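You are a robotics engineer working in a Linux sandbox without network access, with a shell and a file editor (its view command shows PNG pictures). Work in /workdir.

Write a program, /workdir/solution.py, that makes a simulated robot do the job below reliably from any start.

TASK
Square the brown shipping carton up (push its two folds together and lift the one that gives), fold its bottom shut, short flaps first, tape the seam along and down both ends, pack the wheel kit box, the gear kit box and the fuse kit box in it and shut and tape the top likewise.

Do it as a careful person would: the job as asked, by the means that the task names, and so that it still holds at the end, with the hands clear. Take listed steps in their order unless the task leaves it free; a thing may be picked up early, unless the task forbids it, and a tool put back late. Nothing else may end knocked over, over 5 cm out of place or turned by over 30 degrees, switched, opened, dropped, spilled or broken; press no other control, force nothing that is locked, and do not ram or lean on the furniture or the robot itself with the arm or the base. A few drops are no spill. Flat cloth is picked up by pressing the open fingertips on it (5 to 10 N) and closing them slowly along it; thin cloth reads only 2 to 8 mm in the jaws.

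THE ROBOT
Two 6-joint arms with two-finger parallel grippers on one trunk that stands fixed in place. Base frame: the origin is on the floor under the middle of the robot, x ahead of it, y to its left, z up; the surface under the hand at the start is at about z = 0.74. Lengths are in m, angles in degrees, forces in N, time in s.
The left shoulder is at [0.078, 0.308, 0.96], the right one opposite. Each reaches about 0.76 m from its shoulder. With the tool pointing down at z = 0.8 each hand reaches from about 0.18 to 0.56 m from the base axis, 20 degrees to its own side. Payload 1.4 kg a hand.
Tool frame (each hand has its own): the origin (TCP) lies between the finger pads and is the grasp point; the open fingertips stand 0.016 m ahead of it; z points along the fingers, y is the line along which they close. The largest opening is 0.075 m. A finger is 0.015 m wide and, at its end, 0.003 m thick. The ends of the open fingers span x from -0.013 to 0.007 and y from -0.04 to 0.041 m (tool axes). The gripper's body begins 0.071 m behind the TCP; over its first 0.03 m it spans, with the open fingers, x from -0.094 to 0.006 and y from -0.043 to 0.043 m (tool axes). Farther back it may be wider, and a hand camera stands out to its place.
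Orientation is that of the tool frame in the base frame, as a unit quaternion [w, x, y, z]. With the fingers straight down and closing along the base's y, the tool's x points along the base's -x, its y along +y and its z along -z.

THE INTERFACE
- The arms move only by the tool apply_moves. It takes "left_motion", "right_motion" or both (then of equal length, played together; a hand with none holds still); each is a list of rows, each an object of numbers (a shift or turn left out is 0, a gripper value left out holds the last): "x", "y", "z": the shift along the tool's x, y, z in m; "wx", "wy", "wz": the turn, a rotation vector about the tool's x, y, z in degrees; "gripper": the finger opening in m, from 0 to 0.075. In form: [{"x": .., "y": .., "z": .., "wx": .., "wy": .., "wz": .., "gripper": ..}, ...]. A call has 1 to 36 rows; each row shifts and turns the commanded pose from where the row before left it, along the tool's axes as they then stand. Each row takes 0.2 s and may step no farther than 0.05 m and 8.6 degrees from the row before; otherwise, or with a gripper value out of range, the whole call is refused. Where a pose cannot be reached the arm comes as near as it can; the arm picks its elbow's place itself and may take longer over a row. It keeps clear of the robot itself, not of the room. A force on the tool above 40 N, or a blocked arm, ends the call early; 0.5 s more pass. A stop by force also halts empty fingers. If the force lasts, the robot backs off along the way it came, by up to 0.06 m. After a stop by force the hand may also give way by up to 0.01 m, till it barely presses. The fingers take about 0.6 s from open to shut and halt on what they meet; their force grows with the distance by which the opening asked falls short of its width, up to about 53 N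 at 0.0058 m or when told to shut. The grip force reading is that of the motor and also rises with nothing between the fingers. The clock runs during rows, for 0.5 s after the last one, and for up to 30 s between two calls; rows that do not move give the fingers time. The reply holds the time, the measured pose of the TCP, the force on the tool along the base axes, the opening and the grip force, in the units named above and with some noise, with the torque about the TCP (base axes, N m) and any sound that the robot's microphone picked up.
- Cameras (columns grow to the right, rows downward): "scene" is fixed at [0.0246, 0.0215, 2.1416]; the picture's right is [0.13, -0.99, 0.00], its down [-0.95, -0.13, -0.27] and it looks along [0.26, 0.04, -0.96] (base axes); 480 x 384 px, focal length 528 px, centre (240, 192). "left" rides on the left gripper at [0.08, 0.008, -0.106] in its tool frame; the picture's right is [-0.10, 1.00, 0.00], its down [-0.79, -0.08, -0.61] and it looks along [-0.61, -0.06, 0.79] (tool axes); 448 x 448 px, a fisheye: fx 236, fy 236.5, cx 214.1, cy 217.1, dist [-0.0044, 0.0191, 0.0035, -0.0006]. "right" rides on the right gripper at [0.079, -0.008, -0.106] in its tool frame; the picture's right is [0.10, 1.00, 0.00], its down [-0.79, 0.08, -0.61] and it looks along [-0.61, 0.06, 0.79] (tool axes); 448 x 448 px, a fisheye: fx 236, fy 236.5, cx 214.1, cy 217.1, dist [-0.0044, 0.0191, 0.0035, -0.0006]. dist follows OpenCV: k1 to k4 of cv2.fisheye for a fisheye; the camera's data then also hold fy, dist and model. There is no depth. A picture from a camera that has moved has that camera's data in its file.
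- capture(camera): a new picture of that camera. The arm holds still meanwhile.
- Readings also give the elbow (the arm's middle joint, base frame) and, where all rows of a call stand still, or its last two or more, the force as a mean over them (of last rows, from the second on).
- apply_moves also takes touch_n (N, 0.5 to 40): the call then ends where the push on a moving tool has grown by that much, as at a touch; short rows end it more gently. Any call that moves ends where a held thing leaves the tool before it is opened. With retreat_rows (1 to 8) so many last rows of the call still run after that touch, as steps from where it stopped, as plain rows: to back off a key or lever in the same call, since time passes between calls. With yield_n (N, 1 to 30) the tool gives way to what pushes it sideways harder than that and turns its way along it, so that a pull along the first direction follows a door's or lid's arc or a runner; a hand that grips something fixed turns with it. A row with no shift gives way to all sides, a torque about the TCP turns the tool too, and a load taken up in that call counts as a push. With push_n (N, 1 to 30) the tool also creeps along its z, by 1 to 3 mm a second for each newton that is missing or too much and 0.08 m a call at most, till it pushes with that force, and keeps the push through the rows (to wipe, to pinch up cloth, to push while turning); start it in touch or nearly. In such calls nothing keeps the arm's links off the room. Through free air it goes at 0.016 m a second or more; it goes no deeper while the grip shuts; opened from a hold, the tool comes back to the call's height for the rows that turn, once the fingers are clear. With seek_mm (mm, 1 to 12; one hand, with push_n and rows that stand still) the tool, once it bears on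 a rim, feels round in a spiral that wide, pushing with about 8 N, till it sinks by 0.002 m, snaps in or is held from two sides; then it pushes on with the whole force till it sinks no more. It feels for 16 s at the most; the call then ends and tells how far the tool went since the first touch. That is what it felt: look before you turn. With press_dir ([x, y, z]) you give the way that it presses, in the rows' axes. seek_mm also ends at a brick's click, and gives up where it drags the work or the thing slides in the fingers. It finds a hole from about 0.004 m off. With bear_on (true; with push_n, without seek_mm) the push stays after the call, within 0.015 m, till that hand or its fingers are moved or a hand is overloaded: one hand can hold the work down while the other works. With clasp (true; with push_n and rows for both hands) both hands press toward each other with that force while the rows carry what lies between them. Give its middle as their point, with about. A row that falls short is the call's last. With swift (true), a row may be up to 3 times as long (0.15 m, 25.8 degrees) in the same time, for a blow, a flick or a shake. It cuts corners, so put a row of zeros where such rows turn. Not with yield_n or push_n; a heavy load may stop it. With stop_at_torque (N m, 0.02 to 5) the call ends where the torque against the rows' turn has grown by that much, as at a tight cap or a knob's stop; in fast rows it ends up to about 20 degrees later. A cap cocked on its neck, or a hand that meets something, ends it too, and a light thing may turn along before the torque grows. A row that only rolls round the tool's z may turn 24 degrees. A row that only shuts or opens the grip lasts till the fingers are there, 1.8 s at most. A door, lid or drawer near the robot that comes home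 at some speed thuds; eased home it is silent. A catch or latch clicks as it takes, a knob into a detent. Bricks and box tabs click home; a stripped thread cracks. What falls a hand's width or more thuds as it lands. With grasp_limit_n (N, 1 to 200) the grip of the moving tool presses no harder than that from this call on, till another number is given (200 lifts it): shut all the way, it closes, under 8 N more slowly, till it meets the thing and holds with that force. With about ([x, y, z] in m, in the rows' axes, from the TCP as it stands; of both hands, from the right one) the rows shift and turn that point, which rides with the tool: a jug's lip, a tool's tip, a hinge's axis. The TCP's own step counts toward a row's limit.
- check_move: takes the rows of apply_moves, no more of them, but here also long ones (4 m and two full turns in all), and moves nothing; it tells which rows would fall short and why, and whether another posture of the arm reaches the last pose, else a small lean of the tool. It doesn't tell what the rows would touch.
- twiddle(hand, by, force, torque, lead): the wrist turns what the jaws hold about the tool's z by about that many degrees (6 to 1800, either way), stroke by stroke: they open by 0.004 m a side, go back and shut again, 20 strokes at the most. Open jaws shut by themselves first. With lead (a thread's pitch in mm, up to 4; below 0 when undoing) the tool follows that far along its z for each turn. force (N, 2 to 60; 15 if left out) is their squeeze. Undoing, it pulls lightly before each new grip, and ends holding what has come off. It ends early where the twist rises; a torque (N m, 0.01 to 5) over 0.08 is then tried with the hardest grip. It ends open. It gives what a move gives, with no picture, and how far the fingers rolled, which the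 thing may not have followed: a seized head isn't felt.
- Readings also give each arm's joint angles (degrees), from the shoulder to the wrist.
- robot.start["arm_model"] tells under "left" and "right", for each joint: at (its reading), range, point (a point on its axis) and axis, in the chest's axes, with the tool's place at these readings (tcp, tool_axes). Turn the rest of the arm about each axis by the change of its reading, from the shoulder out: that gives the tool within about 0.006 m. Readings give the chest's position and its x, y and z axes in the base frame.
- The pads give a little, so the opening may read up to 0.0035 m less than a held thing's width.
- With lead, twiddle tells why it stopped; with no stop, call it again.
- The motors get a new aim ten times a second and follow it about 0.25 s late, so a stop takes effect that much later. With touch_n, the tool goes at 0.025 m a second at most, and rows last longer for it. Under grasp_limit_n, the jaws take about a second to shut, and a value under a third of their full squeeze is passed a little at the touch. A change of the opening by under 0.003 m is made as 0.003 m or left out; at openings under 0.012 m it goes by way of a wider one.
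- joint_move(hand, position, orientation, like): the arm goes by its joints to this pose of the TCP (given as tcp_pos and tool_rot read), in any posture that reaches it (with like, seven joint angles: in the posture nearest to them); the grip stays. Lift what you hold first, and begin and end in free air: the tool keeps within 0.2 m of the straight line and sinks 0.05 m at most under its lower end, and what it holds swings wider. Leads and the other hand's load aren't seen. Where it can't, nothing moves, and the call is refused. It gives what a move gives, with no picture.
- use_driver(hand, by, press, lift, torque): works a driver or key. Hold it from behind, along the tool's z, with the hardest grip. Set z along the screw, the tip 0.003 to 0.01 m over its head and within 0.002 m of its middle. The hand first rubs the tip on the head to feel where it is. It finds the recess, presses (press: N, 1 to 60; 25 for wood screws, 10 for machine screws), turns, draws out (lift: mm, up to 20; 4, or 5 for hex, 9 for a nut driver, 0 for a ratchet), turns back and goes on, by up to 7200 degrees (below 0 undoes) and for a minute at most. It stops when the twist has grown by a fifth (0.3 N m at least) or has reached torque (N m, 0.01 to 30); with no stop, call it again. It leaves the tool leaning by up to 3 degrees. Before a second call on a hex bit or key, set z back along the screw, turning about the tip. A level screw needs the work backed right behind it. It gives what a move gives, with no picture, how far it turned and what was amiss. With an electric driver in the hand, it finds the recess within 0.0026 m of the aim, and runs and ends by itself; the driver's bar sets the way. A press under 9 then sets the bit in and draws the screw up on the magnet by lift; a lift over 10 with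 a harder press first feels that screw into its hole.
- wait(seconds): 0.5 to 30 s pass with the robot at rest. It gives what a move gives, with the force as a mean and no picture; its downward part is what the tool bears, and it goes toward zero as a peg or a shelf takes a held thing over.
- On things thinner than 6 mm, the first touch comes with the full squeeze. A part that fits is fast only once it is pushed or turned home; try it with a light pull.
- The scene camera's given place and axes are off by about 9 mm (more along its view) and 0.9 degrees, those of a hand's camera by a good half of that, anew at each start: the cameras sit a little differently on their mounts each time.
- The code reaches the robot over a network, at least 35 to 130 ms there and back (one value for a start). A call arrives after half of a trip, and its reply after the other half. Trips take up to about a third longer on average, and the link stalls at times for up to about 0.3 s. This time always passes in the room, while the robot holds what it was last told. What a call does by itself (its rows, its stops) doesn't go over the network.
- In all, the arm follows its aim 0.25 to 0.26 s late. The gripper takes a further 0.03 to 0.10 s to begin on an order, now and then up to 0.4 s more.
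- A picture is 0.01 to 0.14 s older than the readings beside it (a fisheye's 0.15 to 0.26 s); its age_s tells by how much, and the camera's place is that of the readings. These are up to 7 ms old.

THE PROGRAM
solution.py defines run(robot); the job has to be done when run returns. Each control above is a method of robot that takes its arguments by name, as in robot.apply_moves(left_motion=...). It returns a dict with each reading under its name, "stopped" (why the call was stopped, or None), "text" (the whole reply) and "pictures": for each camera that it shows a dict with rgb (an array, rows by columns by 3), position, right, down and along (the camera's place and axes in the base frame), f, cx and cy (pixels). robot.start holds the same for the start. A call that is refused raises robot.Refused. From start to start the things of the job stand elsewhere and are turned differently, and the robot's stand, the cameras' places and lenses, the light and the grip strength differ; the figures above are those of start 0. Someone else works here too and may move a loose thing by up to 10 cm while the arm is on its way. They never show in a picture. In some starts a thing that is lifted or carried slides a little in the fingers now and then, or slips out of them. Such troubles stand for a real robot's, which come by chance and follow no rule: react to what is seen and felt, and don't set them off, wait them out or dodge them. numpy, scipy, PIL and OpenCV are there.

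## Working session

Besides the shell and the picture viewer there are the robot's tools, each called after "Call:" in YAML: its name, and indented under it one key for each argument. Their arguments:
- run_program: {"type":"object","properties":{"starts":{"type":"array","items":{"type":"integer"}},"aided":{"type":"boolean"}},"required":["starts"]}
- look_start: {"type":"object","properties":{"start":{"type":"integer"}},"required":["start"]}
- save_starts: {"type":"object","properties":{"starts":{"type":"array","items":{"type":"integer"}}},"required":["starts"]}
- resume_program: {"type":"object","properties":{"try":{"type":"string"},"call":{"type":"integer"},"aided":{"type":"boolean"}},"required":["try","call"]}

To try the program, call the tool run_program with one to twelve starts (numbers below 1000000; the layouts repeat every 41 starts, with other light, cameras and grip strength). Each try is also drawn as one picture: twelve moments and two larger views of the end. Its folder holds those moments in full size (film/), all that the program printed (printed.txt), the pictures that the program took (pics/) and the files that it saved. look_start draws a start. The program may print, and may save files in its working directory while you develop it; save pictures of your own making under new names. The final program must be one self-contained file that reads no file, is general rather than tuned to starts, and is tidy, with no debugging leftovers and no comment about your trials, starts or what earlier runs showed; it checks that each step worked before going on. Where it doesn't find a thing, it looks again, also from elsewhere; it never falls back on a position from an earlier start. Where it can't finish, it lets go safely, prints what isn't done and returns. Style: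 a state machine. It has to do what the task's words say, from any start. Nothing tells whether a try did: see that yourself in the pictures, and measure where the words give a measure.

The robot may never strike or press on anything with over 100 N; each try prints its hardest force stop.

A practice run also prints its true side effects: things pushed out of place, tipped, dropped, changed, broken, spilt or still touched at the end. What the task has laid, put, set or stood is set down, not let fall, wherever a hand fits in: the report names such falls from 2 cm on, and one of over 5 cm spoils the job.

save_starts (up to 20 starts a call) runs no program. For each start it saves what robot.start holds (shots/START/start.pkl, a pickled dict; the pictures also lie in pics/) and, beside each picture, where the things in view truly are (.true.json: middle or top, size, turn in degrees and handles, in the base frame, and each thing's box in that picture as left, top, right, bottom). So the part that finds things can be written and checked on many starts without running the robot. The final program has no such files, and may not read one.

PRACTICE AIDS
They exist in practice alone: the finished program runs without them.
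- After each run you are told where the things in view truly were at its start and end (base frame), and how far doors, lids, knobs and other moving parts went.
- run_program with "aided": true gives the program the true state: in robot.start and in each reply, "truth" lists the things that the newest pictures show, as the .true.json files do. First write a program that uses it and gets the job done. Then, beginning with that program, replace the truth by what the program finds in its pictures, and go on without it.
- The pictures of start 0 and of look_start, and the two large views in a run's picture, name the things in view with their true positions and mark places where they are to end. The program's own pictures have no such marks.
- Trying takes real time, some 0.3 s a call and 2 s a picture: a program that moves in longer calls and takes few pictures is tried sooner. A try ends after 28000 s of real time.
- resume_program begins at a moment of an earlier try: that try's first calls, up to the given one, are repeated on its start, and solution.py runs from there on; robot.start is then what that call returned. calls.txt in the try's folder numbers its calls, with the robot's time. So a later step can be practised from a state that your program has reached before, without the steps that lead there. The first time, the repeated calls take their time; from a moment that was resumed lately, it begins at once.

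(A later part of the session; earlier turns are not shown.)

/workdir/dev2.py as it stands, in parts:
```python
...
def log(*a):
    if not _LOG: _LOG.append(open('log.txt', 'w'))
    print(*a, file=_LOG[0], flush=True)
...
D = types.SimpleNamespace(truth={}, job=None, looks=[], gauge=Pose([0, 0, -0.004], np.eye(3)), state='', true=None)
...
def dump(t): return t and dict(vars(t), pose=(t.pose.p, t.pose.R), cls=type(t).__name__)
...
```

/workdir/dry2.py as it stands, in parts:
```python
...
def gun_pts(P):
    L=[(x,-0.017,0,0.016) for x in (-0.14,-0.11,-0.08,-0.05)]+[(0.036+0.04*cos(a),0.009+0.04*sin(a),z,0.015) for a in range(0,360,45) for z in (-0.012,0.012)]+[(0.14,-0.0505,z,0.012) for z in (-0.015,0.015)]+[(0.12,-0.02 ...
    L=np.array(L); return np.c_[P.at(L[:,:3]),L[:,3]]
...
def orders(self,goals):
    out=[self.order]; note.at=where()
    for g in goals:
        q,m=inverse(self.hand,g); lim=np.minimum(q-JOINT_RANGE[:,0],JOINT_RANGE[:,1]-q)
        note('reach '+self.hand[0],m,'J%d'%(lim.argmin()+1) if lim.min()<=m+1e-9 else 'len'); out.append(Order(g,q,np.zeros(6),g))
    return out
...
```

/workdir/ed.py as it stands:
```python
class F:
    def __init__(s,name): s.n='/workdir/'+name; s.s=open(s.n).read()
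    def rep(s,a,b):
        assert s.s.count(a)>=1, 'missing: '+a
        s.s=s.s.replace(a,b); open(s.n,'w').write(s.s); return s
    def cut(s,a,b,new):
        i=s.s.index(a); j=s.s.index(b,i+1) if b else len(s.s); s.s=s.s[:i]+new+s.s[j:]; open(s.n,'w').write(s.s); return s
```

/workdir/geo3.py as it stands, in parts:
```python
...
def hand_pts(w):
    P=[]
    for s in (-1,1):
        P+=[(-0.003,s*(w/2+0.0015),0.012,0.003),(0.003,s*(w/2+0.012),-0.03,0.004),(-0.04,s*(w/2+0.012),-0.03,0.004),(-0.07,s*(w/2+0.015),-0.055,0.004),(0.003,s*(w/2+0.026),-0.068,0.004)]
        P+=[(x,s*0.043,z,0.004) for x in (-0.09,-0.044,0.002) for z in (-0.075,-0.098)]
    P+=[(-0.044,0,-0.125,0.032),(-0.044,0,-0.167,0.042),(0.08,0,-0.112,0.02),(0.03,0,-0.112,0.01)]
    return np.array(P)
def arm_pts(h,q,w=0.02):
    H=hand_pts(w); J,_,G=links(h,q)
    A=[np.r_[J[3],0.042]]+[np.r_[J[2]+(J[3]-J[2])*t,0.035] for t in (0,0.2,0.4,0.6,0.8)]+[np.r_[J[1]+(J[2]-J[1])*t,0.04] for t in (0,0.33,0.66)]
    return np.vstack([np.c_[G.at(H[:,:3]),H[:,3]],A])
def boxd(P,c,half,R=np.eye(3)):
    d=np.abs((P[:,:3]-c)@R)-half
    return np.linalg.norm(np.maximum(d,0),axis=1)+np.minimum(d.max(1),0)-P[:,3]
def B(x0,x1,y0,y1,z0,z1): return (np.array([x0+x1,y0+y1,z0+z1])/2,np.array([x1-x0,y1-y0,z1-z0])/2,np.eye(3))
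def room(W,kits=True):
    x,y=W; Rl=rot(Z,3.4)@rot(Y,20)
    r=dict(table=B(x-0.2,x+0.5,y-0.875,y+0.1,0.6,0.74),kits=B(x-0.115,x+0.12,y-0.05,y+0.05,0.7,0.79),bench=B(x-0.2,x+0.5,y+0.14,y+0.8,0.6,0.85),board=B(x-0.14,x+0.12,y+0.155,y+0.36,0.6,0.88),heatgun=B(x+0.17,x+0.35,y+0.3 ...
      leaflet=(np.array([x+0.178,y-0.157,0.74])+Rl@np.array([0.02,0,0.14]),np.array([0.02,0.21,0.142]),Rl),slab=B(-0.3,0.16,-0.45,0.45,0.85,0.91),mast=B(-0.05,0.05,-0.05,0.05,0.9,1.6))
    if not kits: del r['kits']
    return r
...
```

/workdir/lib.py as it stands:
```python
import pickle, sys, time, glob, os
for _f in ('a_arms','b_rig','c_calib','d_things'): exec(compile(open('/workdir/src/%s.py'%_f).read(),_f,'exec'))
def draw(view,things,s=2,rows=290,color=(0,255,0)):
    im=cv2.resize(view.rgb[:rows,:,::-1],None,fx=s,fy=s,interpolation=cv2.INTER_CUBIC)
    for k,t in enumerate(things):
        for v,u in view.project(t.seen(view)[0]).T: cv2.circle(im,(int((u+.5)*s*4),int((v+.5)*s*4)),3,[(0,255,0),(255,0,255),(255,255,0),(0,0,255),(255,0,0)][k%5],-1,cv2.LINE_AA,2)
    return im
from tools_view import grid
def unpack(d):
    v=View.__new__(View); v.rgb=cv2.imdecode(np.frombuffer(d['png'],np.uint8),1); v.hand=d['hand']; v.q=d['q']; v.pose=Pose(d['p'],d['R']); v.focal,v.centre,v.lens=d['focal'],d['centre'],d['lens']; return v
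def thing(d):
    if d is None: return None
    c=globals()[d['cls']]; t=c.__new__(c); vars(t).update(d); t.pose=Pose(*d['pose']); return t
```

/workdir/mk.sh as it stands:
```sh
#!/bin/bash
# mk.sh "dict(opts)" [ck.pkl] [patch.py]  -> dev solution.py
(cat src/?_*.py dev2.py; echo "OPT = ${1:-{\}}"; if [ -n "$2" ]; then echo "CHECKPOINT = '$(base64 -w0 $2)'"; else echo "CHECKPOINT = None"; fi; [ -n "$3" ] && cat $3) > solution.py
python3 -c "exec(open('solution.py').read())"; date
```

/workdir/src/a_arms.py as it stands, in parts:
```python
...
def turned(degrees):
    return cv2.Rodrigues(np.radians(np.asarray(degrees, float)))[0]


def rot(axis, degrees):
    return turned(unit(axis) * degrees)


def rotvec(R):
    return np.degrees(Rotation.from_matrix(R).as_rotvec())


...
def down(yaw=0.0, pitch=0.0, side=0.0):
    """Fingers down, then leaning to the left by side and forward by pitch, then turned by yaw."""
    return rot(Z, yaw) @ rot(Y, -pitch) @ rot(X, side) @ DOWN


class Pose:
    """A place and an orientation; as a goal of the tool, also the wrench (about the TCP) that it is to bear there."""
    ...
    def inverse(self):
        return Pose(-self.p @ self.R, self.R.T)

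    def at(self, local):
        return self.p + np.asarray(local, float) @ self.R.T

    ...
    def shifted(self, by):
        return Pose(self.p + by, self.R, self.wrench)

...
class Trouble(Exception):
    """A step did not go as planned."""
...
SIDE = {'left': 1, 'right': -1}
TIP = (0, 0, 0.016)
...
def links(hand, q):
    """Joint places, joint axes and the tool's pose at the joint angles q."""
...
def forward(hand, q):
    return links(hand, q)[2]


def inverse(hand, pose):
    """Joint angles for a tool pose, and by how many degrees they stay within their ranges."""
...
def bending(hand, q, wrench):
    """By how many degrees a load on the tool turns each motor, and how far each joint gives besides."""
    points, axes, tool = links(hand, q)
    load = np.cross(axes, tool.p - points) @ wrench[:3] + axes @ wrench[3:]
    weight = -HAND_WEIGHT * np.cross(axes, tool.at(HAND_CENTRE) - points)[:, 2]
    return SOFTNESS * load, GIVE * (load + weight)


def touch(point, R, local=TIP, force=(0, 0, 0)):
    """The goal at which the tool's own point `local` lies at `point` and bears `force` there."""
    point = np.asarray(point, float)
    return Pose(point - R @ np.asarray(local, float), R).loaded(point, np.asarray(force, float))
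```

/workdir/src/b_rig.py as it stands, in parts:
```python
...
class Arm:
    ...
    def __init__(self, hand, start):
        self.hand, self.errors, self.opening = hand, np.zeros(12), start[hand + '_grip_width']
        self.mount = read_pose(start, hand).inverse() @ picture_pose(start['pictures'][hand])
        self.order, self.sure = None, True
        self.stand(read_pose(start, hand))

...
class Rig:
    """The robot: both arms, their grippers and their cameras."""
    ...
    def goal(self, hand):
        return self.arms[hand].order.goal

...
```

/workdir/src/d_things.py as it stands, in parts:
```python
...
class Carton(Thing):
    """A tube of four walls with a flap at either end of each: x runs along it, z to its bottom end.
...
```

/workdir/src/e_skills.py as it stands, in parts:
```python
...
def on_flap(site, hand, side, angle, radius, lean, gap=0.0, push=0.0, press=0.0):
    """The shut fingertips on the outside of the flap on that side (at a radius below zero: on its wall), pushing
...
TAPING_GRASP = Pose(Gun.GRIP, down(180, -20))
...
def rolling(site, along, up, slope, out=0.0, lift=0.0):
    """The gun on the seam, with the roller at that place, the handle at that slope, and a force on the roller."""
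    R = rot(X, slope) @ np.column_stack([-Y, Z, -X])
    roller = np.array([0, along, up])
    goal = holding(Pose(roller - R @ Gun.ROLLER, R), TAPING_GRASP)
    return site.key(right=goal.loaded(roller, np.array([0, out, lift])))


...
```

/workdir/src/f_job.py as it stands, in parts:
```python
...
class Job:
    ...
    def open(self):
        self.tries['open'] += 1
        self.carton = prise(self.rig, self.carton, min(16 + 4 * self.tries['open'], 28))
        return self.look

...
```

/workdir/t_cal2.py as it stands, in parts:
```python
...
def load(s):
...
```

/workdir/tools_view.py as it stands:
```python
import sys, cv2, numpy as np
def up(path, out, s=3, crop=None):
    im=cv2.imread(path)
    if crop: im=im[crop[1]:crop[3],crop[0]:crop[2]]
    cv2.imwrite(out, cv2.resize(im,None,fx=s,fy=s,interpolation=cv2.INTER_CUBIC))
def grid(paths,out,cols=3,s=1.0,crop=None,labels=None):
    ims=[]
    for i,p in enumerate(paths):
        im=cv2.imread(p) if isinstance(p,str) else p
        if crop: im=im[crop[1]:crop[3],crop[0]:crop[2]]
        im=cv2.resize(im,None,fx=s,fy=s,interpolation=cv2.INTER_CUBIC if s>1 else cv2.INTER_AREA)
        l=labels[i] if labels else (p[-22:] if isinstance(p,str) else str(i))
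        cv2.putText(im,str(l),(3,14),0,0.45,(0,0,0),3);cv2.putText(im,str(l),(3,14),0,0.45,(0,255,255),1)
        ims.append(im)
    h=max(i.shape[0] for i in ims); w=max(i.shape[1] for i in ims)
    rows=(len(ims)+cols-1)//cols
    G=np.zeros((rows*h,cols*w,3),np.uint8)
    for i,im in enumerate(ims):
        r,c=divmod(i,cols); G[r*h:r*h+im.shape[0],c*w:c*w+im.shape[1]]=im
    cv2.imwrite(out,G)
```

View /workdir/v/a.png

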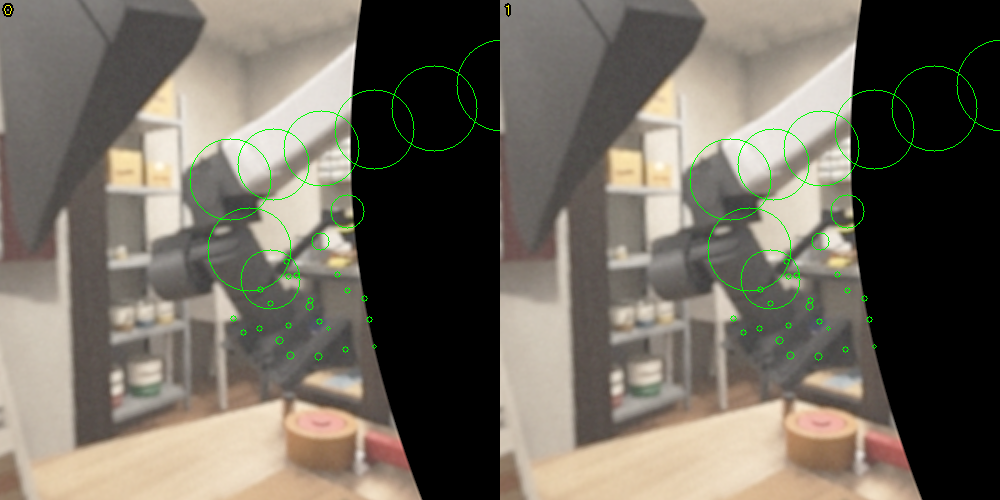

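```bash
cd /workdir && python3 - <<'E'
from ed import F
F('geo3.py').rep("H=hand_pts(w); J,_,G=links(h,q)","H=hand_pts(w); J,AX,G=links(h,q); out=SIDE[h]*AX[4]; E=J[2]-0.06*(rot(Z,-SIDE[h]*q[0])@rot(Y,q[1]+q[2]))[:,0]").rep("A=[np.r_[J[3],0.042]]+[np.r_[J[2]+(J[3]-J[2])*t,0.035] for t in (0,0.2,0.4,0.6,0.8)]","A=[np.r_[J[3],0.04],np.r_[J[4]+0.045*out,0.034],np.r_[J[4]+0.075*out,0.036],np.r_[J[2],0.04]]+[np.r_[E+(J[3]-E)*t,0.033] for t in (0,0.2,0.4,0.6,0.8)]").rep("slab=B(","wall=B(x-0.36,x+0.15,y-1.2,y-0.865,0,2),switch=B(x-0.1,x+0.02,y-1.2,y-0.845,1.1,1.27),slab=B(")
F('src/b_rig.py').rep("np.zeros(12), start[hand + '_grip_width']","np.zeros(12), 0.075")
E
tail -14 dry2.py; export OMP_NUM_THREADS=1; time python3 dry2.py all | cut -c1-200 | head -70
```

```text
        if k==200: OUT[('loop','reach')]=(-99,'')
    except (Trouble,StopIteration) as e: OUT[(repr(e),'reach')]=(-99,'')
    return n,W,JOB.rig.secs,{k:v for k,v in OUT.items() if v[0]<LIM[k[1].split()[0]]}
if __name__=='__main__':
    N=list(range(40)) if sys.argv[1]=='all' else [int(a) for a in sys.argv[1].split(',')]
    ALL=collections.defaultdict(list); secs=[]
    for n,W,t,bad in multiprocessing.Pool(2).imap(one,N):
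        secs.append(t)
        for k,v in bad.items(): ALL[k].append((v[0],n,v[1]))
    print('secs',min(secs),max(secs))
    for k,L in ALL.items():
        if len(sys.argv)>2 and not re.match(sys.argv[2],k[0]): continue
        L.sort(); print('%-24s %-9s n=%d '%(*k,len(L)),' '.join('s%d:%.0f%s'%(n,v,e) for v,n,e in L[:4]))
secs 775.8000000000059 826.8000000000065
crease:197               carton flaps l[ 0 -1] n=40  s17:3p4/t1 s35:3p4/t1 s22:3p8/t3 s33:3p8/t3
crease:203               carton flaps l[ 0 -1] n=34  s4:4p4/t1 s34:4p4/t1 s6:4p4/t1 s9:4p4/t1
take_gun:241             room r    n=40  s8:-55wall/t3 s15:-55wall/t1 s7:-54wall/t3 s12:-49wall/t1
take_gun:242             room r    n=40  s8:-55wall/t1 s15:-55wall/t1 s7:-54wall/t1 s12:-49wall/t3
lay_gun:248              room r    n=40  s8:-55wall/t1 s15:-55wall/t1 s7:-54wall/t1 s12:-49wall/t1
lay_gun:250              room r    n=40  s8:-55wall/t1 s15:-55wall/t1 s7:-54wall/t1 s12:-49wall/t1
tape:151                 room r    n=40  s8:-55wall/t3 s15:-54wall/t1 s7:-54wall/t1 s12:-49wall/t3
tape:280                 room r    n=40  s7:-47wall/t1 s8:-47wall/t1 s12:-45switch/t1 s15:-42wall/t1
tape:289                 room r    n=40  s0:4slab/t3 s1:4slab/t3 s3:4slab/t3 s4:4slab/t3
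tape:289                 gunleft   n=40  s19:17/t1 s0:18/t1 s1:18/t1 s3:18/t1
tape:289                 arms      n=36  s19:7/t1 s0:9/t1 s1:9/t1 s3:9/t1
tape:153                 room r    n=40  s8:-55wall/t1 s7:-54wall/t1 s15:-51wall/t1 s12:-49wall/t1
stow:346                 room r    n=14  s1:3kits/t3 s9:3kits/t3 s31:3kits/t3 s32:3kits/t3
stow:349                 carton r  n=40  s19:-24/t3 s26:-24/t3 s2:-24/t3 s4:-24/t3
look:58<lay_gun          room r    n=31  s15:-36wall/t1 s7:-36wall/t1 s8:-35wall/t1 s12:-35wall/t1
survey:68                room r    n=15  s21:-64switch/t0 s10:-64switch/t0 s27:-53switch/t0 s12:-53switch/t0
turn_gun:263             room r    n=7  s15:-14wall/t1 s28:-12wall/t1 s34:-5wall/t3 s24:-2wall/t3
look:58<survey           room r    n=5  s10:-28switch/t0 s21:-26switch/t0 s12:-25switch/t0 s27:-24switch/t0
find_gun:137             room r    n=3  s15:1wall/t1 s28:4wall/t1 s34:8switch/t1
tape:288                 gunleft   n=1  s19:30/t1
real	2m37.192s
user	5m7.040s
sys	0m0.192s
```

```bash
cd /workdir && sed -i 's/wall=B(x-0.36,x+0.15,y-1.2,y-0.865,0,2),switch=B(x-0.1,x+0.02,y-1.2,y-0.845,1.1,1.27)/wall=B(x-0.36,x+0.15,y-1.2,y-0.885,0,2),switch=B(x-0.1,x+0.02,y-1.2,y-0.865,1.08,1.27)/' geo3.py && cat > t_tape.py <<'E'
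exec(open('/workdir/lib.py').read()); exec(open('/workdir/src/e_skills.py').read()); exec(open('geo3.py').read())
exec(open('dry2.py').read().split('def gun_pts')[1].split('def panel_d')[0].join(['def gun_pts','']))
NM=['f']*22+['motor6','wrist5','cam','stalk','J4','m5a','m5b','elbow','fa0','fa1','fa2','fa3','fa4','ua0','ua1','ua2']
def pair(A,B):
    d=np.linalg.norm(A[:,None,:3]-B[None,:,:3],axis=2)-A[:,None,3]-B[None,:,3]; i,j=np.unravel_index(d.argmin(),d.shape); return d[i,j]*1000,i,j
def study(x,y,yaw,left=None,pr=True):
    site=Pose([x,y,0.862],rot(Z,yaw-90)); L=(left(site) if left else on_flap(site,'left',X,90,0.012,35,-0.002,16))['left']; ql,ml=inverse('left',L); PL=arm_pts('left',ql,0); worst=[]
    for a in ((0.04,0.065,60),(0.1,0.065,35),(0.125,0.065,30),(0.132,0.06,30),(0.123,-0.01,30),(0.123,-0.01,57),(0.158,-0.01,50)):
        G=rolling(site,*a)['right']; q,m=inverse('right',G); PR=arm_pts('right',q,0.022); d,i,j=pair(PL,PR); g,gi,gj=pair(PL,gun_pts(G@TAPING_GRASP.inverse()))
        s=1000*boxd(PR[:-3]+[0,0,0.004,0],*room((0.4,0.2))['slab']).min(); worst.append((d,g,s,m,ml))
        if pr: print(a,'arms %.0f L%s R%s gun %.0f L%s slab %.0f reach r%.0f l%.0f'%(d,NM[i],NM[j],g,NM[gi],s,m,ml),q.round())
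    return np.min(worst,0)
if __name__=='__main__':
    print('start 6'); study(0.424,-0.102,129); print('32'); study(0.433,-0.1,125)
E
python3 t_tape.py; grep -B2 '== tape' runs/05[35]_start32/log.txt | grep Car
```

```text
start 6
(0.04, 0.065, 60) arms 98 LJ4 Rf gun 37 Lf slab 181 reach r57 l45 [ 56. -14. 117.   6. 116. -23.]
(0.1, 0.065, 35) arms 61 Lua2 Rf gun 40 Lf slab 120 reach r30 l45 [ 81.   7. 115. -10. 147. -39.]
(0.125, 0.065, 30) arms 40 Lua2 Rf gun 33 Lua2 slab 107 reach r24 l45 [ 86.  14. 110. -13. 153. -42.]
(0.132, 0.06, 30) arms 39 Lua2 Rf gun 27 Lua2 slab 102 reach r24 l45 [ 86.  15. 110. -13. 153. -41.]
(0.123, -0.01, 30) arms 64 Lua1 Rf gun 48 Lcam slab 33 reach r25 l45 [ 86.  22. 119. -29. 152. -42.]
(0.123, -0.01, 57) arms 83 Lcam Rf gun 37 Lf slab 85 reach r45 l45 [ 73.  -1. 124. -10. 132. -19.]
(0.158, -0.01, 50) arms 59 Lua2 Rf gun 44 Lcam slab 66 reach r34 l45 [ 81.   9. 117. -10. 143. -21.]
32
(0.04, 0.065, 60) arms 95 LJ4 Rf gun 37 Lf slab 185 reach r58 l43 [ 56. -10. 114.   6. 119. -21.]
(0.1, 0.065, 35) arms 40 Lua2 Rf gun 33 Lelbow slab 124 reach r29 l43 [ 79.  12. 108.  -8. 148. -38.]
(0.125, 0.065, 30) arms 12 Lua2 Rf gun 22 Lelbow slab 109 reach r23 l43 [ 83.  19. 103. -10. 154. -41.]
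(0.132, 0.06, 30) arms 10 Lua2 Rf gun 18 Lua2 slab 104 reach r23 l43 [ 83.  21. 102. -10. 154. -41.]
(0.123, -0.01, 30) arms 47 Lua2 Rm5b gun 48 Lcam slab 38 reach r24 l43 [ 83.  26. 112. -26. 153. -41.]
(0.123, -0.01, 57) arms 80 Lelbow Rf gun 37 Lf slab 92 reach r42 l43 [ 71.   4. 119.  -9. 135. -17.]
(0.158, -0.01, 50) arms 36 Lua2 Rf gun 44 Lcam slab 71 reach r33 l43 [ 79.  14. 110.  -8. 144. -20.]
runs/053_start32/log.txt-  r Car [0.432 -0.101 0.862] y129 t1 sp87 [98 52 98 52]- e[-2 -2] -1 s1 f[0 -2 0 0] fit0.32
runs/055_start32/log.txt-  r Car [0.431 -0.096 0.788] y127 t3 sp89 [90 90 90 90][88 51 88 52] e[-3 9] 1 s0 f[0 0 0 -2] fit0.19
```

```bash
cd /workdir && cat > t_tape2.py <<'E'
exec(open('t_tape.py').read().split("if __name__")[0])
def sent(hand,goal,err=np.zeros(6)):
    q,m=inverse(hand,goal); return q-err-sum(bending(hand,q,goal.wrench)),m
KEYS=((0.04,0.065,60,0,8),(0.1,0.065,35,0,8),(0.115,0.065,30,0,7),(0.125,0.065,30,0,3),(0.132,0.06,30),(0.123,0.035,30,6),(0.123,-0.01,30,6),(0.123,-0.01,57,4),(0.158,-0.01,50))
def study2(site,err,left=None,keys=KEYS,pr=True):
    L=(left(site) if left else on_flap(site,'left',X,90,0.012,35,-0.002,16))['left']; ql,ml=sent('left',L,err['left']); PL=arm_pts('left',ql,0); PL0=arm_pts('left',inverse('left',L)[0],0); W=[]
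    for a in keys:
        G=rolling(site,*a)['right']; q,m=sent('right',G,err['right']); PR=arm_pts('right',q,0.022); d,i,j=pair(PL,PR); g,gi,gj=pair(PL0,gun_pts(G@TAPING_GRASP.inverse()))
        s=1000*min(boxd(P[:-3]+[0,0,0.004,0],*room((0.4,0.2))['slab']).min() for P in (arm_pts('right',inverse('right',G)[0],0.022),)); s2=1000*boxd(PR[:-3]+[0,0,0.004,0],*room((0.4,0.2))['slab']).min(); W.append((d,g,s,s2,m,ml))
        if pr: print(a,'arms %.0f L%s R%s%d gun %.0f L%s slab %.0f %.0f'%(d,NM[i],NM[j],j,g,NM[gi],s,s2),q.round(),ql.round())
    return np.min(W,0)
if __name__=='__main__':
  for f in ('056_start6/ck_136','053_start32/ck_175','055_start32/ck_414'):
    j=pickle.load(open('runs/%s.pkl'%f,'rb'))['job'][2]; err={h:a[2]['errors'][:6] for h,a in j['rig'][2]['arms'].items()}; c=Carton(); c.pose=Pose(*j['carton'][2]['pose'][1:])
    print(f,c.site.p.round(3),round(c.yaw),{h:e.round(1).tolist() for h,e in err.items()}); study2(c.site,err,keys=KEYS[1:7])
E
python3 t_tape2.py
```

```text
056_start6/ck_136 [ 0.424 -0.102  0.863] 129 {'left': [-3.2, 0.8, -0.4, 2.3, -3.3, 0.4], 'right': [2.0, -0.1, -0.6, -2.4, 0.5, -3.4]}
(0.1, 0.065, 35, 0, 8) arms 49 Lua2 Rf16 gun 40 Lf slab 121 98 [ 79.   7. 115.  -9. 144. -29.] [29. 39. 91. 30. 61. -1.]
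(0.115, 0.065, 30, 0, 7) arms 28 Lua2 Rf16 gun 42 Lua2 slab 109 89 [ 83.  13. 113. -13. 149. -34.] [29. 39. 91. 30. 61. -1.]
(0.125, 0.065, 30, 0, 3) arms 21 Lua2 Rf16 gun 33 Lua2 slab 108 107 [ 84.  13. 110. -12. 153. -38.] [29. 39. 91. 30. 61. -1.]
(0.132, 0.06, 30) arms 18 Lua2 Rf16 gun 26 Lua2 slab 103 116 [ 84.  14. 108. -12. 155. -41.] [29. 39. 91. 30. 61. -1.]
(0.123, 0.035, 30, 6) arms 58 Lelbow Rf5 gun 42 Lua2 slab 79 100 [ 81.  15. 115. -14. 160. -47.] [29. 39. 91. 30. 61. -1.]
(0.123, -0.01, 30, 6) arms 60 Lua2 Rm5b28 gun 48 Lcam slab 34 55 [ 81.  20. 120. -24. 160. -47.] [29. 39. 91. 30. 61. -1.]
053_start32/ck_175 [ 0.432 -0.101  0.863] 129 {'left': [0.6, 0.2, -0.1, -0.2, 0.3, 4.0], 'right': [-0.7, 0.4, -0.1, 1.0, -0.5, -1.1]}
(0.1, 0.065, 35, 0, 8) arms 46 Lua2 Rf16 gun 40 Lf slab 123 107 [ 81.   7. 114. -13. 144. -32.] [25. 41. 88. 34. 57. -5.]
(0.115, 0.065, 30, 0, 7) arms 27 Lua2 Rf16 gun 42 Lua2 slab 110 98 [ 84.  13. 112. -17. 149. -37.] [25. 41. 88. 34. 57. -5.]
(0.125, 0.065, 30, 0, 3) arms 25 Lua2 Rf16 gun 32 Lua2 slab 109 116 [ 85.  13. 109. -16. 153. -41.] [25. 41. 88. 34. 57. -5.]
(0.132, 0.06, 30) arms 24 Lua2 Rf16 gun 26 Lua2 slab 104 125 [ 86.  14. 107. -16. 155. -44.] [25. 41. 88. 34. 57. -5.]
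(0.123, 0.035, 30, 6) arms 52 Lua2 Rf16 gun 41 Lua2 slab 80 109 [ 83.  15. 114. -19. 160. -50.] [25. 41. 88. 34. 57. -5.]
(0.123, -0.01, 30, 6) arms 70 Lua2 Rf5 gun 48 Lcam slab 36 63 [ 83.  20. 119. -28. 160. -50.] [25. 41. 88. 34. 57. -5.]
055_start32/ck_414 [ 0.431 -0.096  0.788] 127 {'left': [0.6, 0.2, -0.1, -0.2, 0.3, 4.0], 'right': [-0.7, 0.4, -0.1, 1.0, -0.5, -1.1]}
(0.1, 0.065, 35, 0, 8) arms 47 Lua2 Rf16 gun 40 Lf slab 55 39 [ 81.  17. 121. -29. 145. -32.] [24. 48. 95. 22. 56. -7.]
(0.115, 0.065, 30, 0, 7) arms 38 Lua1 Rf16 gun 47 Lf slab 39 26 [ 84.  23. 117. -32. 150. -36.] [24. 48. 95. 22. 56. -7.]
(0.125, 0.065, 30, 0, 3) arms 31 Lua1 Rf16 gun 42 Lua2 slab 37 42 [ 85.  23. 114. -31. 153. -40.] [24. 48. 95. 22. 56. -7.]
(0.132, 0.06, 30) arms 27 Lua1 Rf16 gun 41 Lua2 slab 30 50 [ 85.  24. 112. -31. 156. -43.] [24. 48. 95. 22. 56. -7.]
(0.123, 0.035, 30, 6) arms 58 Lua2 Rf5 gun 44 Lcam slab 11 35 [ 82.  27. 118. -33. 161. -50.] [24. 48. 95. 22. 56. -7.]
(0.123, -0.01, 30, 6) arms 67 Lua1 Rm5b28 gun 48 Lcam slab -7 2 [ 82.  34. 119. -42. 161. -50.] [24. 48. 95. 22. 56. -7.]
```

```bash
cd /workdir && cat > pt/probe.py <<'E'

_move0 = Rig.move
def _mv(g, *keys, **k):
    if caller_line() == 12:
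        rnd = np.random.default_rng(0); out = []; site = D.job.carton.site
        def row(h, P):
            s = g.arms[h].order.sent.inverse() @ P
            return [dict(zip(('x', 'y', 'z', 'wx', 'wy', 'wz'), map(float, (*s.p, *rotvec(s.R)))))]
        for n in range(260):
            G = rolling(site, rnd.uniform(0.06, 0.14), rnd.uniform(0.0, 0.07), rnd.uniform(28, 50), 0, rnd.uniform(0, 8))['right']
            R = g.arms['right'].orders([G])[-1].sent; L = g.arms['left'].order.sent
            if n > 20:
                R = Pose(R.p + rnd.normal(0, 0.015, 3), turned(rnd.normal(0, 3, 3)) @ R.R); L = Pose(L.p + rnd.normal(0, 0.02, 3), turned(rnd.normal(0, 8, 3)) @ L.R)
            t = g.robot.robot.check_move(left_motion=row('left', L), right_motion=row('right', R))['text']
            out.append((inverse('left', L)[0], inverse('right', R)[0], t))
        pickle.dump(out, open('probe.pkl', 'wb')); raise Trouble('probed')
    _move0(g, *keys, **k)
def caller_line():
    f = sys._getframe(2); return f.f_lineno - f.f_code.co_firstlineno if f.f_code.co_name == 'tape' and 'site' in f.f_locals else -1
Rig.move = _mv
E
./mk.sh "dict(truth='Carton')" runs/056_start6/ck_136.pkl pt/probe.py
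```

```text
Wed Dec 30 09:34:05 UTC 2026
```

Call:
resume_program:
  try: "056_start6"
  call: 136
  aided: true

```text
start 6: the program ran to its end; ended at 348 s after 284 calls; force stops 0; side effects: order carton back bottom is still touched; order gun is still touched; picture: runs/057_start6/film.png
truly, at the start (base frame, m): brown shipping carton middle [0.35, -0.13, 0.742], turned -76.0 degrees; wheel kit box middle [0.375, 0.235, 0.765], turned -90.0 degrees; brown shipping carton inside top [0.306, -0.14, 0.818], turned -76.0 degrees; gear kit box middle [0.467, 0.235, 0.768], turned -90.0 degrees; fuse kit box middle [0.287, 0.235, 0.762], turned -90.0 degrees; brown shipping carton left bottom flap middle [0.259, -0.115, 0.748], turned to 0.0 degrees (shut 90.0, open 0.0); brown shipping carton left wall middle [0.342, -0.095, 0.748], turned to 2.0 degrees (shut 90.0, open 0.0); brown shipping carton front bottom flap middle [0.263, -0.15, 0.742], turned to 0.0 degrees (shut 90.0, open 0.0); order board middle [0.375, 0.235, 0.744], turned -90.0 degrees; brown shipping carton left top flap middle [0.424, -0.076, 0.748], turned to 0.0 degrees (shut 90.0, open 0.0); brown shipping carton front top flap middle [0.436, -0.109, 0.742], turned to 0.0 degrees (shut 90.0, open 0.0); brown shipping carton back wall middle [0.385, -0.275, 0.751], turned to 178.0 degrees (shut 90.0, open 0.0); brown shipping carton back bottom flap middle [0.298, -0.296, 0.751], turned to 0.0 degrees (shut 90.0, open 0.0); brown shipping carton back top flap middle [0.471, -0.255, 0.751], turned to 0.0 degrees (shut 90.0, open 0.0); sanding block middle [0.46, 0.45, 0.865], turned -90.0 degrees; oak board middle [0.3, 0.49, 0.865], turned -90.0 degrees
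truly, at the end (base frame, m): brown shipping carton middle [0.36, -0.154, 0.866], turned -53.0 degrees; wheel kit box middle [0.375, 0.235, 0.765], turned -90.0 degrees; brown shipping carton inside top [0.422, -0.109, 0.911], turned -53.0 degrees; gear kit box middle [0.467, 0.235, 0.768], turned -90.0 degrees; fuse kit box middle [0.287, 0.235, 0.762], turned -90.0 degrees; brown shipping carton left bottom flap middle [0.378, -0.053, 0.908], turned to 98.4 degrees (shut 90.0, open 0.0); brown shipping carton back bottom flap middle [0.456, -0.091, 0.917], turned to 90.5 degrees (shut 90.0, open 0.0); red tape gun middle [0.453, -0.161, 1.081], turned -47.0 degrees; brown shipping carton back wall middle [0.487, -0.068, 0.866], turned to 92.5 degrees (shut 90.0, open 0.0); brown shipping carton left wall middle [0.357, -0.021, 0.866], turned to 87.5 degrees (shut 90.0, open 0.0); brown shipping carton front bottom flap middle [0.391, -0.132, 0.917], turned to 90.5 degrees (shut 90.0, open 0.0); brown shipping carton right bottom flap middle [0.469, -0.17, 0.908], turned to 97.5 degrees (shut 90.0, open 0.0); brown shipping carton back top flap middle [0.487, -0.068, 0.778], turned to 0.0 degrees (shut 90.0, open 0.0); brown shipping carton left top flap middle [0.357, -0.021, 0.782], turned to -0.0 degrees (shut 90.0, open 0.0); brown shipping carton right wall middle [0.49, -0.201, 0.866], turned to 87.5 degrees (shut 90.0, open 0.0); brown shipping carton front top flap middle [0.361, -0.154, 0.778], turned to 1.5 degrees (shut 90.0, open 0.0)
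truly, parts that move: brown shipping carton left bottom flap turns from 90 (shut) to 0 (open) degrees: 0 at the start, 0 to 162.8 on the way, 98.4 at the end; brown shipping carton left wall turns from 90 (shut) to 0 (open) degrees: 2 at the start, 2 to 135 on the way, 87.5 at the end; brown shipping carton front bottom flap turns from 90 (shut) to 0 (open) degrees: 0 at the start, -1 to 90.5 on the way, 90.5 at the end; brown shipping carton left top flap turns from 90 (shut) to 0 (open) degrees: 0 at the start, 0 to 0 on the way, -0 at the end; brown shipping carton front top flap turns from 90 (shut) to 0 (open) degrees: 0 at the start, -1.3 to 4 on the way, 1.5 at the end; brown shipping carton back wall turns from 90 (shut) to 0 (open) degrees: 178 at the start, 45 to 178 on the way, 92.5 at the end; brown shipping carton back bottom flap turns from 90 (shut) to 0 (open) degrees: 0 at the start, -7.7 to 90.6 on the way, 90.5 at the end; brown shipping carton back top flap turns from 90 (shut) to 0 (open) degrees: 0 at the start, -0.9 to 1.9 on the way, 0 at the end
```

```bash
cd /workdir; tail -3 runs/057_start6/log.txt | cut -c1-400; ls runs/057_start6
```

```text
  . #160 _mv:14 l p[0.440 -0.028 0.921] e[-7 -1 4] er[-1 1 -1] F[1 3 24] ff[0 0 16] g0
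!! [('state', 1347), ('tape', 1199), ('tape', 986), ('_mv', 1381)] Trouble('probed')
== end #160 t323
calls.txt
ck_136.pkl
film
film.png
log.txt
looks.pkl
pics
printed.txt
probe.pkl
solution.py
```

```bash
cd /workdir && cat > /tmp/t.py <<'E'
exec(open('t_tape2.py').read().split("if __name__=='__main__':\n  for")[0])
P=pickle.load(open('runs/057_start6/probe.pkl','rb'))
print(collections.Counter(re.sub(r'[-\d.]+','#',t)[:260] for _,_,t in P).most_common(6))
hit=np.array(['other arm' in t for _,_,t in P]); print(hit.mean())
Dm=[]
for a,b,t in P:
    A,B=arm_pts('left',a,0),arm_pts('right',b,0.022); B=np.vstack([B,gun_pts(forward('right',b)@TAPING_GRASP.inverse())])
    Dm.append(np.linalg.norm(A[:,None,:3]-B[None,:,:3],axis=2)-A[:,None,3]-B[None,:,3])
Dm=np.array(Dm)*1000; NR=NM+['gun%d'%k for k in range(30)]
def best(d):
    o=np.argsort(d); e=np.cumsum(~hit[o])+(hit.sum()-np.cumsum(hit[o])); k=e.argmin(); return e[k],d[o][k]
R=sorted((best(Dm[:,i,j])+(NM[i],i,NR[j],j)) for i in range(Dm.shape[1]) for j in range(Dm.shape[2]))
for r in R[:10]: print(r)
print('all',best(Dm[:,:,:len(NM)].min((1,2))),'gun',best(Dm[:,:,len(NM):].min((1,2))))
E
python3 /tmp/t.py
```

```text
[('every row is in reach', 196), ('right hand would fall short: row # (row #: the arm would meet the other arm; short by # m and # degrees; no clear posture reaches the last pose from here; it does with the tool turned by [#, #, #] degrees about the base axes)', 20), ('left hand would fall short: row # (row #: the arm would meet the other arm; short by # m and # degrees; another posture of the arm reaches the last pose)\nright hand would fall short: row # (row #: the arm would meet the other arm; short by # m and # degrees; n', 19), ('right hand would fall short: row # (row #: the arm would meet the other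 arm; short by # m and # degrees; another posture of the arm reaches the last pose)', 11), ('left hand would fall short: row # (row #: the arm would meet the other arm; short by # m and # degrees; another posture of the arm reaches the last pose)\nright hand would fall short: row # (row #: the arm would meet the other arm; short by # m and # degrees; a', 11), ('left hand would fall short: row # (row #: the arm would meet the other arm; short by # m and # degrees; another posture of the arm reaches the last pose)', 2)]
0.24615384615384617
(np.int64(17), np.float64(77.15246787297563), 'fa0', 30, 'f', 3)
(np.int64(18), np.float64(74.00952203376877), 'fa1', 31, 'gun2', 40)
(np.int64(19), np.float64(70.72227757829276), 'fa2', 32, 'f', 0)
(np.int64(20), np.float64(72.52344059569756), 'fa1', 31, 'f', 2)
(np.int64(20), np.float64(99.57988635924715), 'fa1', 31, 'gun3', 41)
(np.int64(20), np.float64(109.15421040869592), 'fa1', 31, 'f', 1)
(np.int64(20), np.float64(117.75079086164935), 'fa2', 32, 'gun15', 53)
(np.int64(20), np.float64(188.2073336114389), 'fa0', 30, 'stalk', 25)
(np.int64(21), np.float64(46.549982719817805), 'fa1', 31, 'gun1', 39)
(np.int64(21), np.float64(192.6195724789924), 'fa1', 31, 'cam', 24)
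all (np.int64(41), np.float64(14.282708465490801)) gun (np.int64(48), np.float64(-10.24993054195858))
```

```bash
cd /workdir && cat >> /tmp/t.py <<'E'
def seg(a,b,n=15): return a+np.linspace(0,1,n)[:,None]*(b-a)
def segs(h,q):
    J,_,G=links(h,q); return dict(ua=seg(J[1],J[2]),fa=seg(J[2],J[3]),fw=seg(J[2],J[4]),wr=seg(J[3],J[4]),wt=seg(J[4],G.p),hand=seg(J[4],G.at((-0.044,0,-0.071))),fing=seg(G.at((-0.044,0,-0.071)),G.p),tcp=G.p[None],tip=G.at(TIP)[None],cam=G.at((0.08,0,-0.106))[None],elbow=J[2][None])
S=[(segs('left',a),segs('right',b)) for a,b,t in P]
Dd={(i,j):np.array([np.linalg.norm(l[i][:,None]-r[j][None],axis=2).min() for l,r in S])*1000 for i in S[0][0] for j in S[0][1]}
R=sorted(best(d)+k for k,d in Dd.items())
for r in R[:8]: print(r)
# point on the tool against the straight forearm
out=[]
for x in np.arange(-0.1,0.1,0.02):
  for y in np.arange(-0.06,0.061,0.02):
    for z in np.arange(-0.1,0.06,0.02):
        d=np.array([np.linalg.norm(l['fa']-forward('right',b).at((x,y,z)),axis=1).min() for (l,r),(a,b,t) in zip(S,P)])*1000; out.append(best(d)+(round(x,2),round(y,2),round(z,2)))
print(sorted(out)[:5])
E
python3 /tmp/t.py | tail -9
```

```text
(np.int64(35), np.float64(127.24827773579412), 'elbow', 'hand')
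(np.int64(35), np.float64(127.66755383103346), 'elbow', 'fing')
(np.int64(35), np.float64(250.5404805019978), 'elbow', 'cam')
(np.int64(37), np.float64(69.38645294111721), 'fa', 'tip')
(np.int64(38), np.float64(147.5676208584394), 'elbow', 'wt')
(np.int64(39), np.float64(94.39231215865516), 'fa', 'hand')
(np.int64(40), np.float64(70.49459380214499), 'fa', 'fing')
(np.int64(40), np.float64(70.49459380214499), 'fa', 'tcp')
[(np.int64(30), np.float64(92.5867912809373), np.float64(-0.04), np.float64(0.04), np.float64(-0.04)), (np.int64(30), np.float64(161.35242328439372), np.float64(0.0), np.float64(0.06), np.float64(-0.1)), (np.int64(31), np.float64(69.57173586498473), np.float64(0.0), np.float64(0.02), np.float64(0.02)), (np.int64(31), np.float64(106.20868940512706), np.float64(-0.02), np.float64(0.04), np.float64(-0.04)), (np.int64(32), np.float64(102.88503040541625), np.float64(-0.04), np.float64(0.04), np.float64(-0.06))]
```

```bash
cd /workdir && cat > /tmp/t2.py <<'E'
exec(open('/tmp/t.py').read().split('Dm=[]')[0])
def best(d):
    o=np.argsort(d); e=np.cumsum(~hit[o])+(hit.sum()-np.cumsum(hit[o])); k=e.argmin(); return int(e[k]),round(d[o][k])
def dense(h,q):
    A=arm_pts(h,q,0); fa=np.linspace(A[30],A[26],16); ua=np.linspace(A[35],A[29],16); return np.vstack([fa,ua,np.linspace(A[29],A[30],4)])
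A=np.array([dense('left',a) for a,b,t in P]); G=[forward('right',b)@TAPING_GRASP.inverse() for a,b,t in P]
def dist(pts):
    Q=np.array([g.at(pts) for g in G]); return (np.linalg.norm(A[:,:,None,:3]-Q[:,None],axis=3)-A[:,:,None,3]).min((1,2))*1000
out=[best(dist(np.array([[x,y,z]])))+(round(x,2),round(y,2),round(z,2)) for x in np.arange(-0.2,0.1,0.02) for y in np.arange(-0.1,0.13,0.02) for z in np.arange(-0.08,0.09,0.02)]
print(*[tuple(map(float,o)) for o in sorted(out)[:8]],sep='\n')
box=np.array([[x,y,z] for x in np.linspace(-0.15,0.155,20) for y in (-0.063,0,0.064) for z in (-0.027,0.027)]); print('box',best(dist(box)))
E
python3 /tmp/t2.py | tail -9
```

```text
(30.0, 55.0, 0.08, -0.02, -0.06)
(30.0, 68.0, 0.1, 0.0, -0.06)
(31.0, 39.0, 0.06, 0.0, -0.06)
(31.0, 60.0, 0.08, -0.02, -0.04)
(31.0, 70.0, 0.1, -0.02, -0.06)
(31.0, 75.0, 0.1, 0.0, -0.04)
(31.0, 76.0, 0.1, -0.02, -0.04)
(31.0, 89.0, 0.1, 0.0, -0.02)
box (44, -11)
```

```bash
cd /workdir && cat > /tmp/t2.py <<'E'
exec(open('/tmp/t.py').read().split('Dm=[]')[0])
for f in ('056_start6/ck_136','053_start32/ck_175','055_start32/ck_414'):
    j=pickle.load(open('runs/%s.pkl'%f,'rb'))['job'][2]; err={h:a[2]['errors'][:6] for h,a in j['rig'][2]['arms'].items()}; c=Carton(); c.pose=Pose(*j['carton'][2]['pose'][1:])
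    ql=sent('left',on_flap(c.site,'left',X,90,0.012,35,-0.002,16)['left'],err['left'])[0]; A=arm_pts('left',ql,0)
    print(f,[round(pair(A[30:31],arm_pts('right',sent('right',rolling(c.site,*a)['right'],err['right'])[0],0.022)[3:4])[0]) for a in KEYS])
print([(round(pair(arm_pts('left',a,0)[30:31],arm_pts('right',b,0.022)[3:4])[0]),int(h),b.round().astype(int).tolist()) for (a,b,t),h in list(zip(P,hit))[:21]])
print([t[:150] for a,b,t in P[:21] if 'other' in t])
E
python3 /tmp/t2.py | tail -5
```

```text
056_start6/ck_136 [204, 93, 89, 77, 73, 112, 153, 148, 95]
053_start32/ck_175 [192, 88, 87, 79, 77, 104, 141, 137, 90]
055_start32/ck_414 [180, 115, 124, 115, 113, 142, 183, 142, 115]
[(116, 0, [83, 17, 118, -27, 154, -45]), (65, 1, [80, 7, 109, -2, 145, -25]), (83, 1, [75, -1, 110, -2, 142, -29]), (103, 0, [79, 8, 119, -15, 146, -27]), (81, 0, [83, 14, 111, -14, 151, -33]), (147, 0, [71, 1, 129, -19, 137, -30]), (121, 0, [74, 1, 121, -4, 136, -19]), (80, 1, [78, 4, 114, -6, 144, -27]), (106, 0, [74, 1, 121, -12, 142, -34]), (93, 1, [73, -2, 112, 0, 138, -24]), (103, 0, [78, 6, 120, -14, 145, -30]), (92, 0, [79, 8, 117, -14, 147, -36]), (116, 0, [70, -4, 119, -6, 137, -30]), (112, 0, [83, 16, 117, -21, 152, -35]), (83, 0, [80, 8, 116, -16, 150, -41]), (134, 0, [81, 15, 124, -29, 150, -40]), (114, 0, [79, 9, 122, -19, 146, -34]), (138, 0, [75, 6, 126, -17, 140, -26]), (76, 1, [77, 3, 113, -7, 145, -32]), (85, 1, [74, -1, 109, 3, 139, -23]), (99, 0, [80, 9, 116, -10, 146, -26])]
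['right hand would fall short: row 1 (row 1: the arm would meet the other arm; short by 0.032 m and 4.0 degrees; no clear posture reaches the last pose ', 'right hand would fall short: row 1 (row 1: the arm would meet the other arm; short by 0.027 m and 4.0 degrees; no clear posture reaches the last pose ', 'right hand would fall short: row 1 (row 1: the arm would meet the other arm; short by 0.008 m and 1.0 degrees; no clear posture reaches the last pose ', 'right hand would fall short: row 1 (row 1: the arm would meet the other arm; short by 0.013 m and 2.0 degrees; no clear posture reaches the last pose ', 'right hand would fall short: row 1 (row 1: the arm would meet the other arm; short by 0.01 m and 2.0 degrees; no clear posture reaches the last pose f', 'right hand would fall short: row 1 (row 1: the arm would meet the other arm; short by 0.024 m and 3.0 degrees; no clear posture reaches the last pose ']
```

```bash
cd /workdir && cat > /tmp/t2.py <<'E'
exec(open('/tmp/t.py').read().split('Dm=[]')[0])
def best(d):
    o=np.argsort(d); e=np.cumsum(~hit[o])+(hit.sum()-np.cumsum(hit[o])); k=e.argmin(); return int(e[k]),round(d[o][k])
A0=np.array([arm_pts('left',a,0) for a,b,t in P]); G=[forward('right',b)@TAPING_GRASP.inverse() for a,b,t in P]
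for name,(i,j,t0,t1) in dict(bow=(30,26,0,1),bow2=(30,26,0.15,1),bow3=(30,26,0.3,1),straight=(29,26,0.2,1)).items():
    A=np.array([a[i,:3]+np.linspace(t0,t1,20)[:,None]*(a[j,:3]-a[i,:3]) for a in A0])
    def dist(pts):
        Q=np.array([g.at(pts) for g in G]); return (np.linalg.norm(A[:,:,None]-Q[:,None],axis=3)).min((1,2))*1000
    out=[best(dist(np.array([[x,y,z]])))+(round(x,2),round(y,2),round(z,2)) for x in np.arange(-0.2,0.1,0.02) for y in np.arange(-0.1,0.13,0.02) for z in np.arange(-0.08,0.15,0.02)]
    print(name,*[tuple(map(float,o)) for o in sorted(out)[:4]])
E
python3 /tmp/t2.py | tail -4
```

```text
bow (30.0, 95.0, 0.08, -0.02, -0.06) (30.0, 108.0, 0.1, 0.0, -0.06) (31.0, 79.0, 0.06, 0.0, -0.06) (31.0, 100.0, 0.08, -0.02, -0.04)
bow2 (30.0, 95.0, 0.08, -0.02, -0.06) (30.0, 108.0, 0.1, 0.0, -0.06) (31.0, 79.0, 0.06, 0.0, -0.06) (31.0, 100.0, 0.08, -0.02, -0.04)
bow3 (30.0, 95.0, 0.08, -0.02, -0.06) (30.0, 108.0, 0.1, 0.0, -0.06) (31.0, 79.0, 0.06, 0.0, -0.06) (31.0, 100.0, 0.08, -0.02, -0.04)
straight (30.0, 95.0, 0.08, -0.02, -0.06) (30.0, 100.0, 0.08, -0.02, -0.04) (31.0, 63.0, -0.06, -0.04, -0.02) (31.0, 79.0, 0.06, 0.0, -0.06)
```

```bash
cd /workdir; cat > /tmp/t2.py <<'E'
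exec(open('t_tape2.py').read().split("if __name__=='__main__':\n  for")[0])
def ev(x,y,yaw,s1,s2,low=0.0,py=0.045,lean=42):
    W=[]
    for z in (0.862,0.788):
        site=Pose([x,y,z],rot(Z,yaw-90))
        L=site@touch((0.065,py,0.054),rot(Y,34.5)@down(-90,lean),force=16*Z); ql,ml=sent('left',L); A=arm_pts('left',ql,0); A0=arm_pts('left',inverse('left',L)[0],0)
        for a in ((0.0,0.065,60,0,8),(0.04,0.065,45,0,8),(0.08,0.065,s1+6,0,8),(0.115,0.065,s1,0,7),(0.132,0.06,s1),(0.123,0.035,(s1+s2)/2,6),(0.123,low,s2,6),(0.123,low,57,4),(0.15,low,50)):
            G=rolling(site,*a)['right']; q,m=sent('right',G); B=arm_pts('right',q,0.022); B0=arm_pts('right',inverse('right',G)[0],0.022)
            W.append((pair(A[30:31],B[3:4])[0],pair(A0,B0)[0],pair(A0,gun_pts(G@TAPING_GRASP.inverse()))[0],min(1000*boxd(b[:-3]+[0,0,0.004,0],*room((0.4,0.2))['slab']).min() for b in (B,B0)),m,ml))
    far=min(inverse('right',rolling(Pose([x,y,z],site.R),*a)['right'])[1] for z in (0.862,0.788) for a in ((-0.18,0.15,90),(-0.153,0.07,100),(-0.15,0.005,100),(-0.123,0.065,100)))
    fl=min(inverse('left',on_flap(Pose([x,y,z],site.R),'left',X,*a)['left'])[1] for z in (0.862,0.788) for a in ((0,0.056,0,0.025),(10,0.056,0,0.01),(90,0.062,20)))
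    return np.r_[np.min(W,0),far,fl].round().astype(int)
print('pred arms gun slab reachR reachL far flap')
for x,y,yaw,s1,s2 in ((0.435,-0.1,125,30,30),(0.435,-0.1,125,22,36),(0.435,-0.13,125,22,36),(0.435,-0.15,125,22,36),(0.435,-0.13,130,22,36),(0.435,-0.15,130,22,36),(0.435,-0.15,120,22,36),(0.45,-0.13,130,22,36),(0.42,-0.15,125,22,36),(0.435,-0.17,125,25,36)):
    print((x,y,yaw,s1,s2),ev(x,y,yaw,s1,s2),ev(x,y,yaw,s1,s2,lean=52))
E
python3 /tmp/t2.py
```

```text
pred arms gun slab reachR reachL far flap
(0.435, -0.1, 125, 30, 30) [55  9 18  5 23 43 29 61] [60 26 27  5 23 42 29 61]
(0.435, -0.1, 125, 22, 36) [67 13  9 13 19 43 29 61] [80 24 28 13 19 42 29 61]
(0.435, -0.13, 125, 22, 36) [76 34 18 13 20 43 25 54] [85 44 28 13 20 45 25 54]
(0.435, -0.15, 125, 22, 36) [77 44 26 13 20 39 22 49] [85 57 28 13 20 46 22 49]
(0.435, -0.13, 130, 22, 36) [100  60  37   4  22  48  13  55] [107  67  28   4  22  49  13  55]
(0.435, -0.15, 130, 22, 36) [105  74  37   4  22  49   8  50] [109  78  28   4  22  51   8  50]
(0.435, -0.15, 120, 22, 36) [47 13 14 22 18 28 32 47] [61 31 28 22 18 42 32 47]
(0.45, -0.13, 130, 22, 36) [93 58 35 12 24 47  2 52] [98 67 28 12 24 49  2 52]
(0.42, -0.15, 125, 22, 36) [88 48 28  1 18 45 28 53] [95 58 28  1 18 47 28 53]
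(0.435, -0.17, 125, 25, 36) [70 47 35 16 22 35 18 44] [79 64 28 16 22 48 18 44]
```

```bash
cd /workdir && cat > pt/probe.py <<'E'

_move0 = Rig.move
def _mv(g, *keys, **k):
    if caller_line() == 12:
        def cmd(h, goal):
            q = inverse(h, goal)[0]; return forward(h, q - sum(bending(h, q, goal.wrench)))
        def rows(h, Ps):
            out = []; last = g.arms[h].order.sent
            for P in Ps:
                s = last.inverse() @ P; last = P
                out.append(dict(zip(('x', 'y', 'z', 'wx', 'wy', 'wz'), map(float, (*s.p, *rotvec(s.R))))))
            return out
        SEQ = dict(A=((0.04,0.065,60,0,8),(0.07,0.065,47,0,8),(0.1,0.065,35,0,8),(0.115,0.065,30,0,7),(0.132,0.06,30),(0.123,0.035,30,6),(0.123,-0.01,30,6),(0.123,-0.01,57,4),(0.158,-0.01,50)),
                   B=((0.0,0.065,55,0,8),(0.04,0.065,38,0,8),(0.08,0.065,27,0,8),(0.115,0.065,22,0,7),(0.132,0.06,22),(0.123,0.035,28,6),(0.123,-0.003,36,6),(0.123,-0.003,57,4),(0.15,-0.003,50)))
        for x, y, yaw in ((0.435, -0.1, 125), (0.435, -0.13, 125), (0.435, -0.13, 129), (0.435, -0.16, 127)):
            site = Pose([x, y, 0.862], rot(Z, yaw - 90))
            for py, lean in ((0.045, 42), (0.045, 54), (0.085, 42), (0.085, 54)):
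                L = cmd('left', site @ touch((0.065, py, 0.054), rot(Y, 34.5) @ down(-90, lean), force=16 * Z)); res = []
                for name, seq in SEQ.items():
                    lo, hi = -40, 88
                    for _ in range(4):
                        d = (lo + hi) / 2
                        R = [cmd('right', rolling(site, *a)['right'].shifted(site.R @ [0, 0.7e-3 * d, 0.7e-3 * d])) for a in ((-0.06, 0.065, 80),) + seq]
                        t = g.robot.robot.check_move(left_motion=rows('left', [L] * len(R)), right_motion=rows('right', R))['text']
                        if 'other arm' in t: hi = d; why = re.findall(r'row (\d+): the arm would meet', t)[:1]
                        else: lo = d
                    res.append((name, lo, why))
                log('P', x, y, yaw, py, lean, res)
        raise Trouble('probed')
    _move0(g, *keys, **k)
def caller_line():
    f = sys._getframe(2); return f.f_lineno - f.f_code.co_firstlineno if f.f_code.co_name == 'tape' and 'site' in f.f_locals else -1
Rig.move = _mv
E
./mk.sh "dict(truth='Carton')" runs/056_start6/ck_136.pkl pt/probe.py
```

```text
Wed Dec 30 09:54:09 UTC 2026
```

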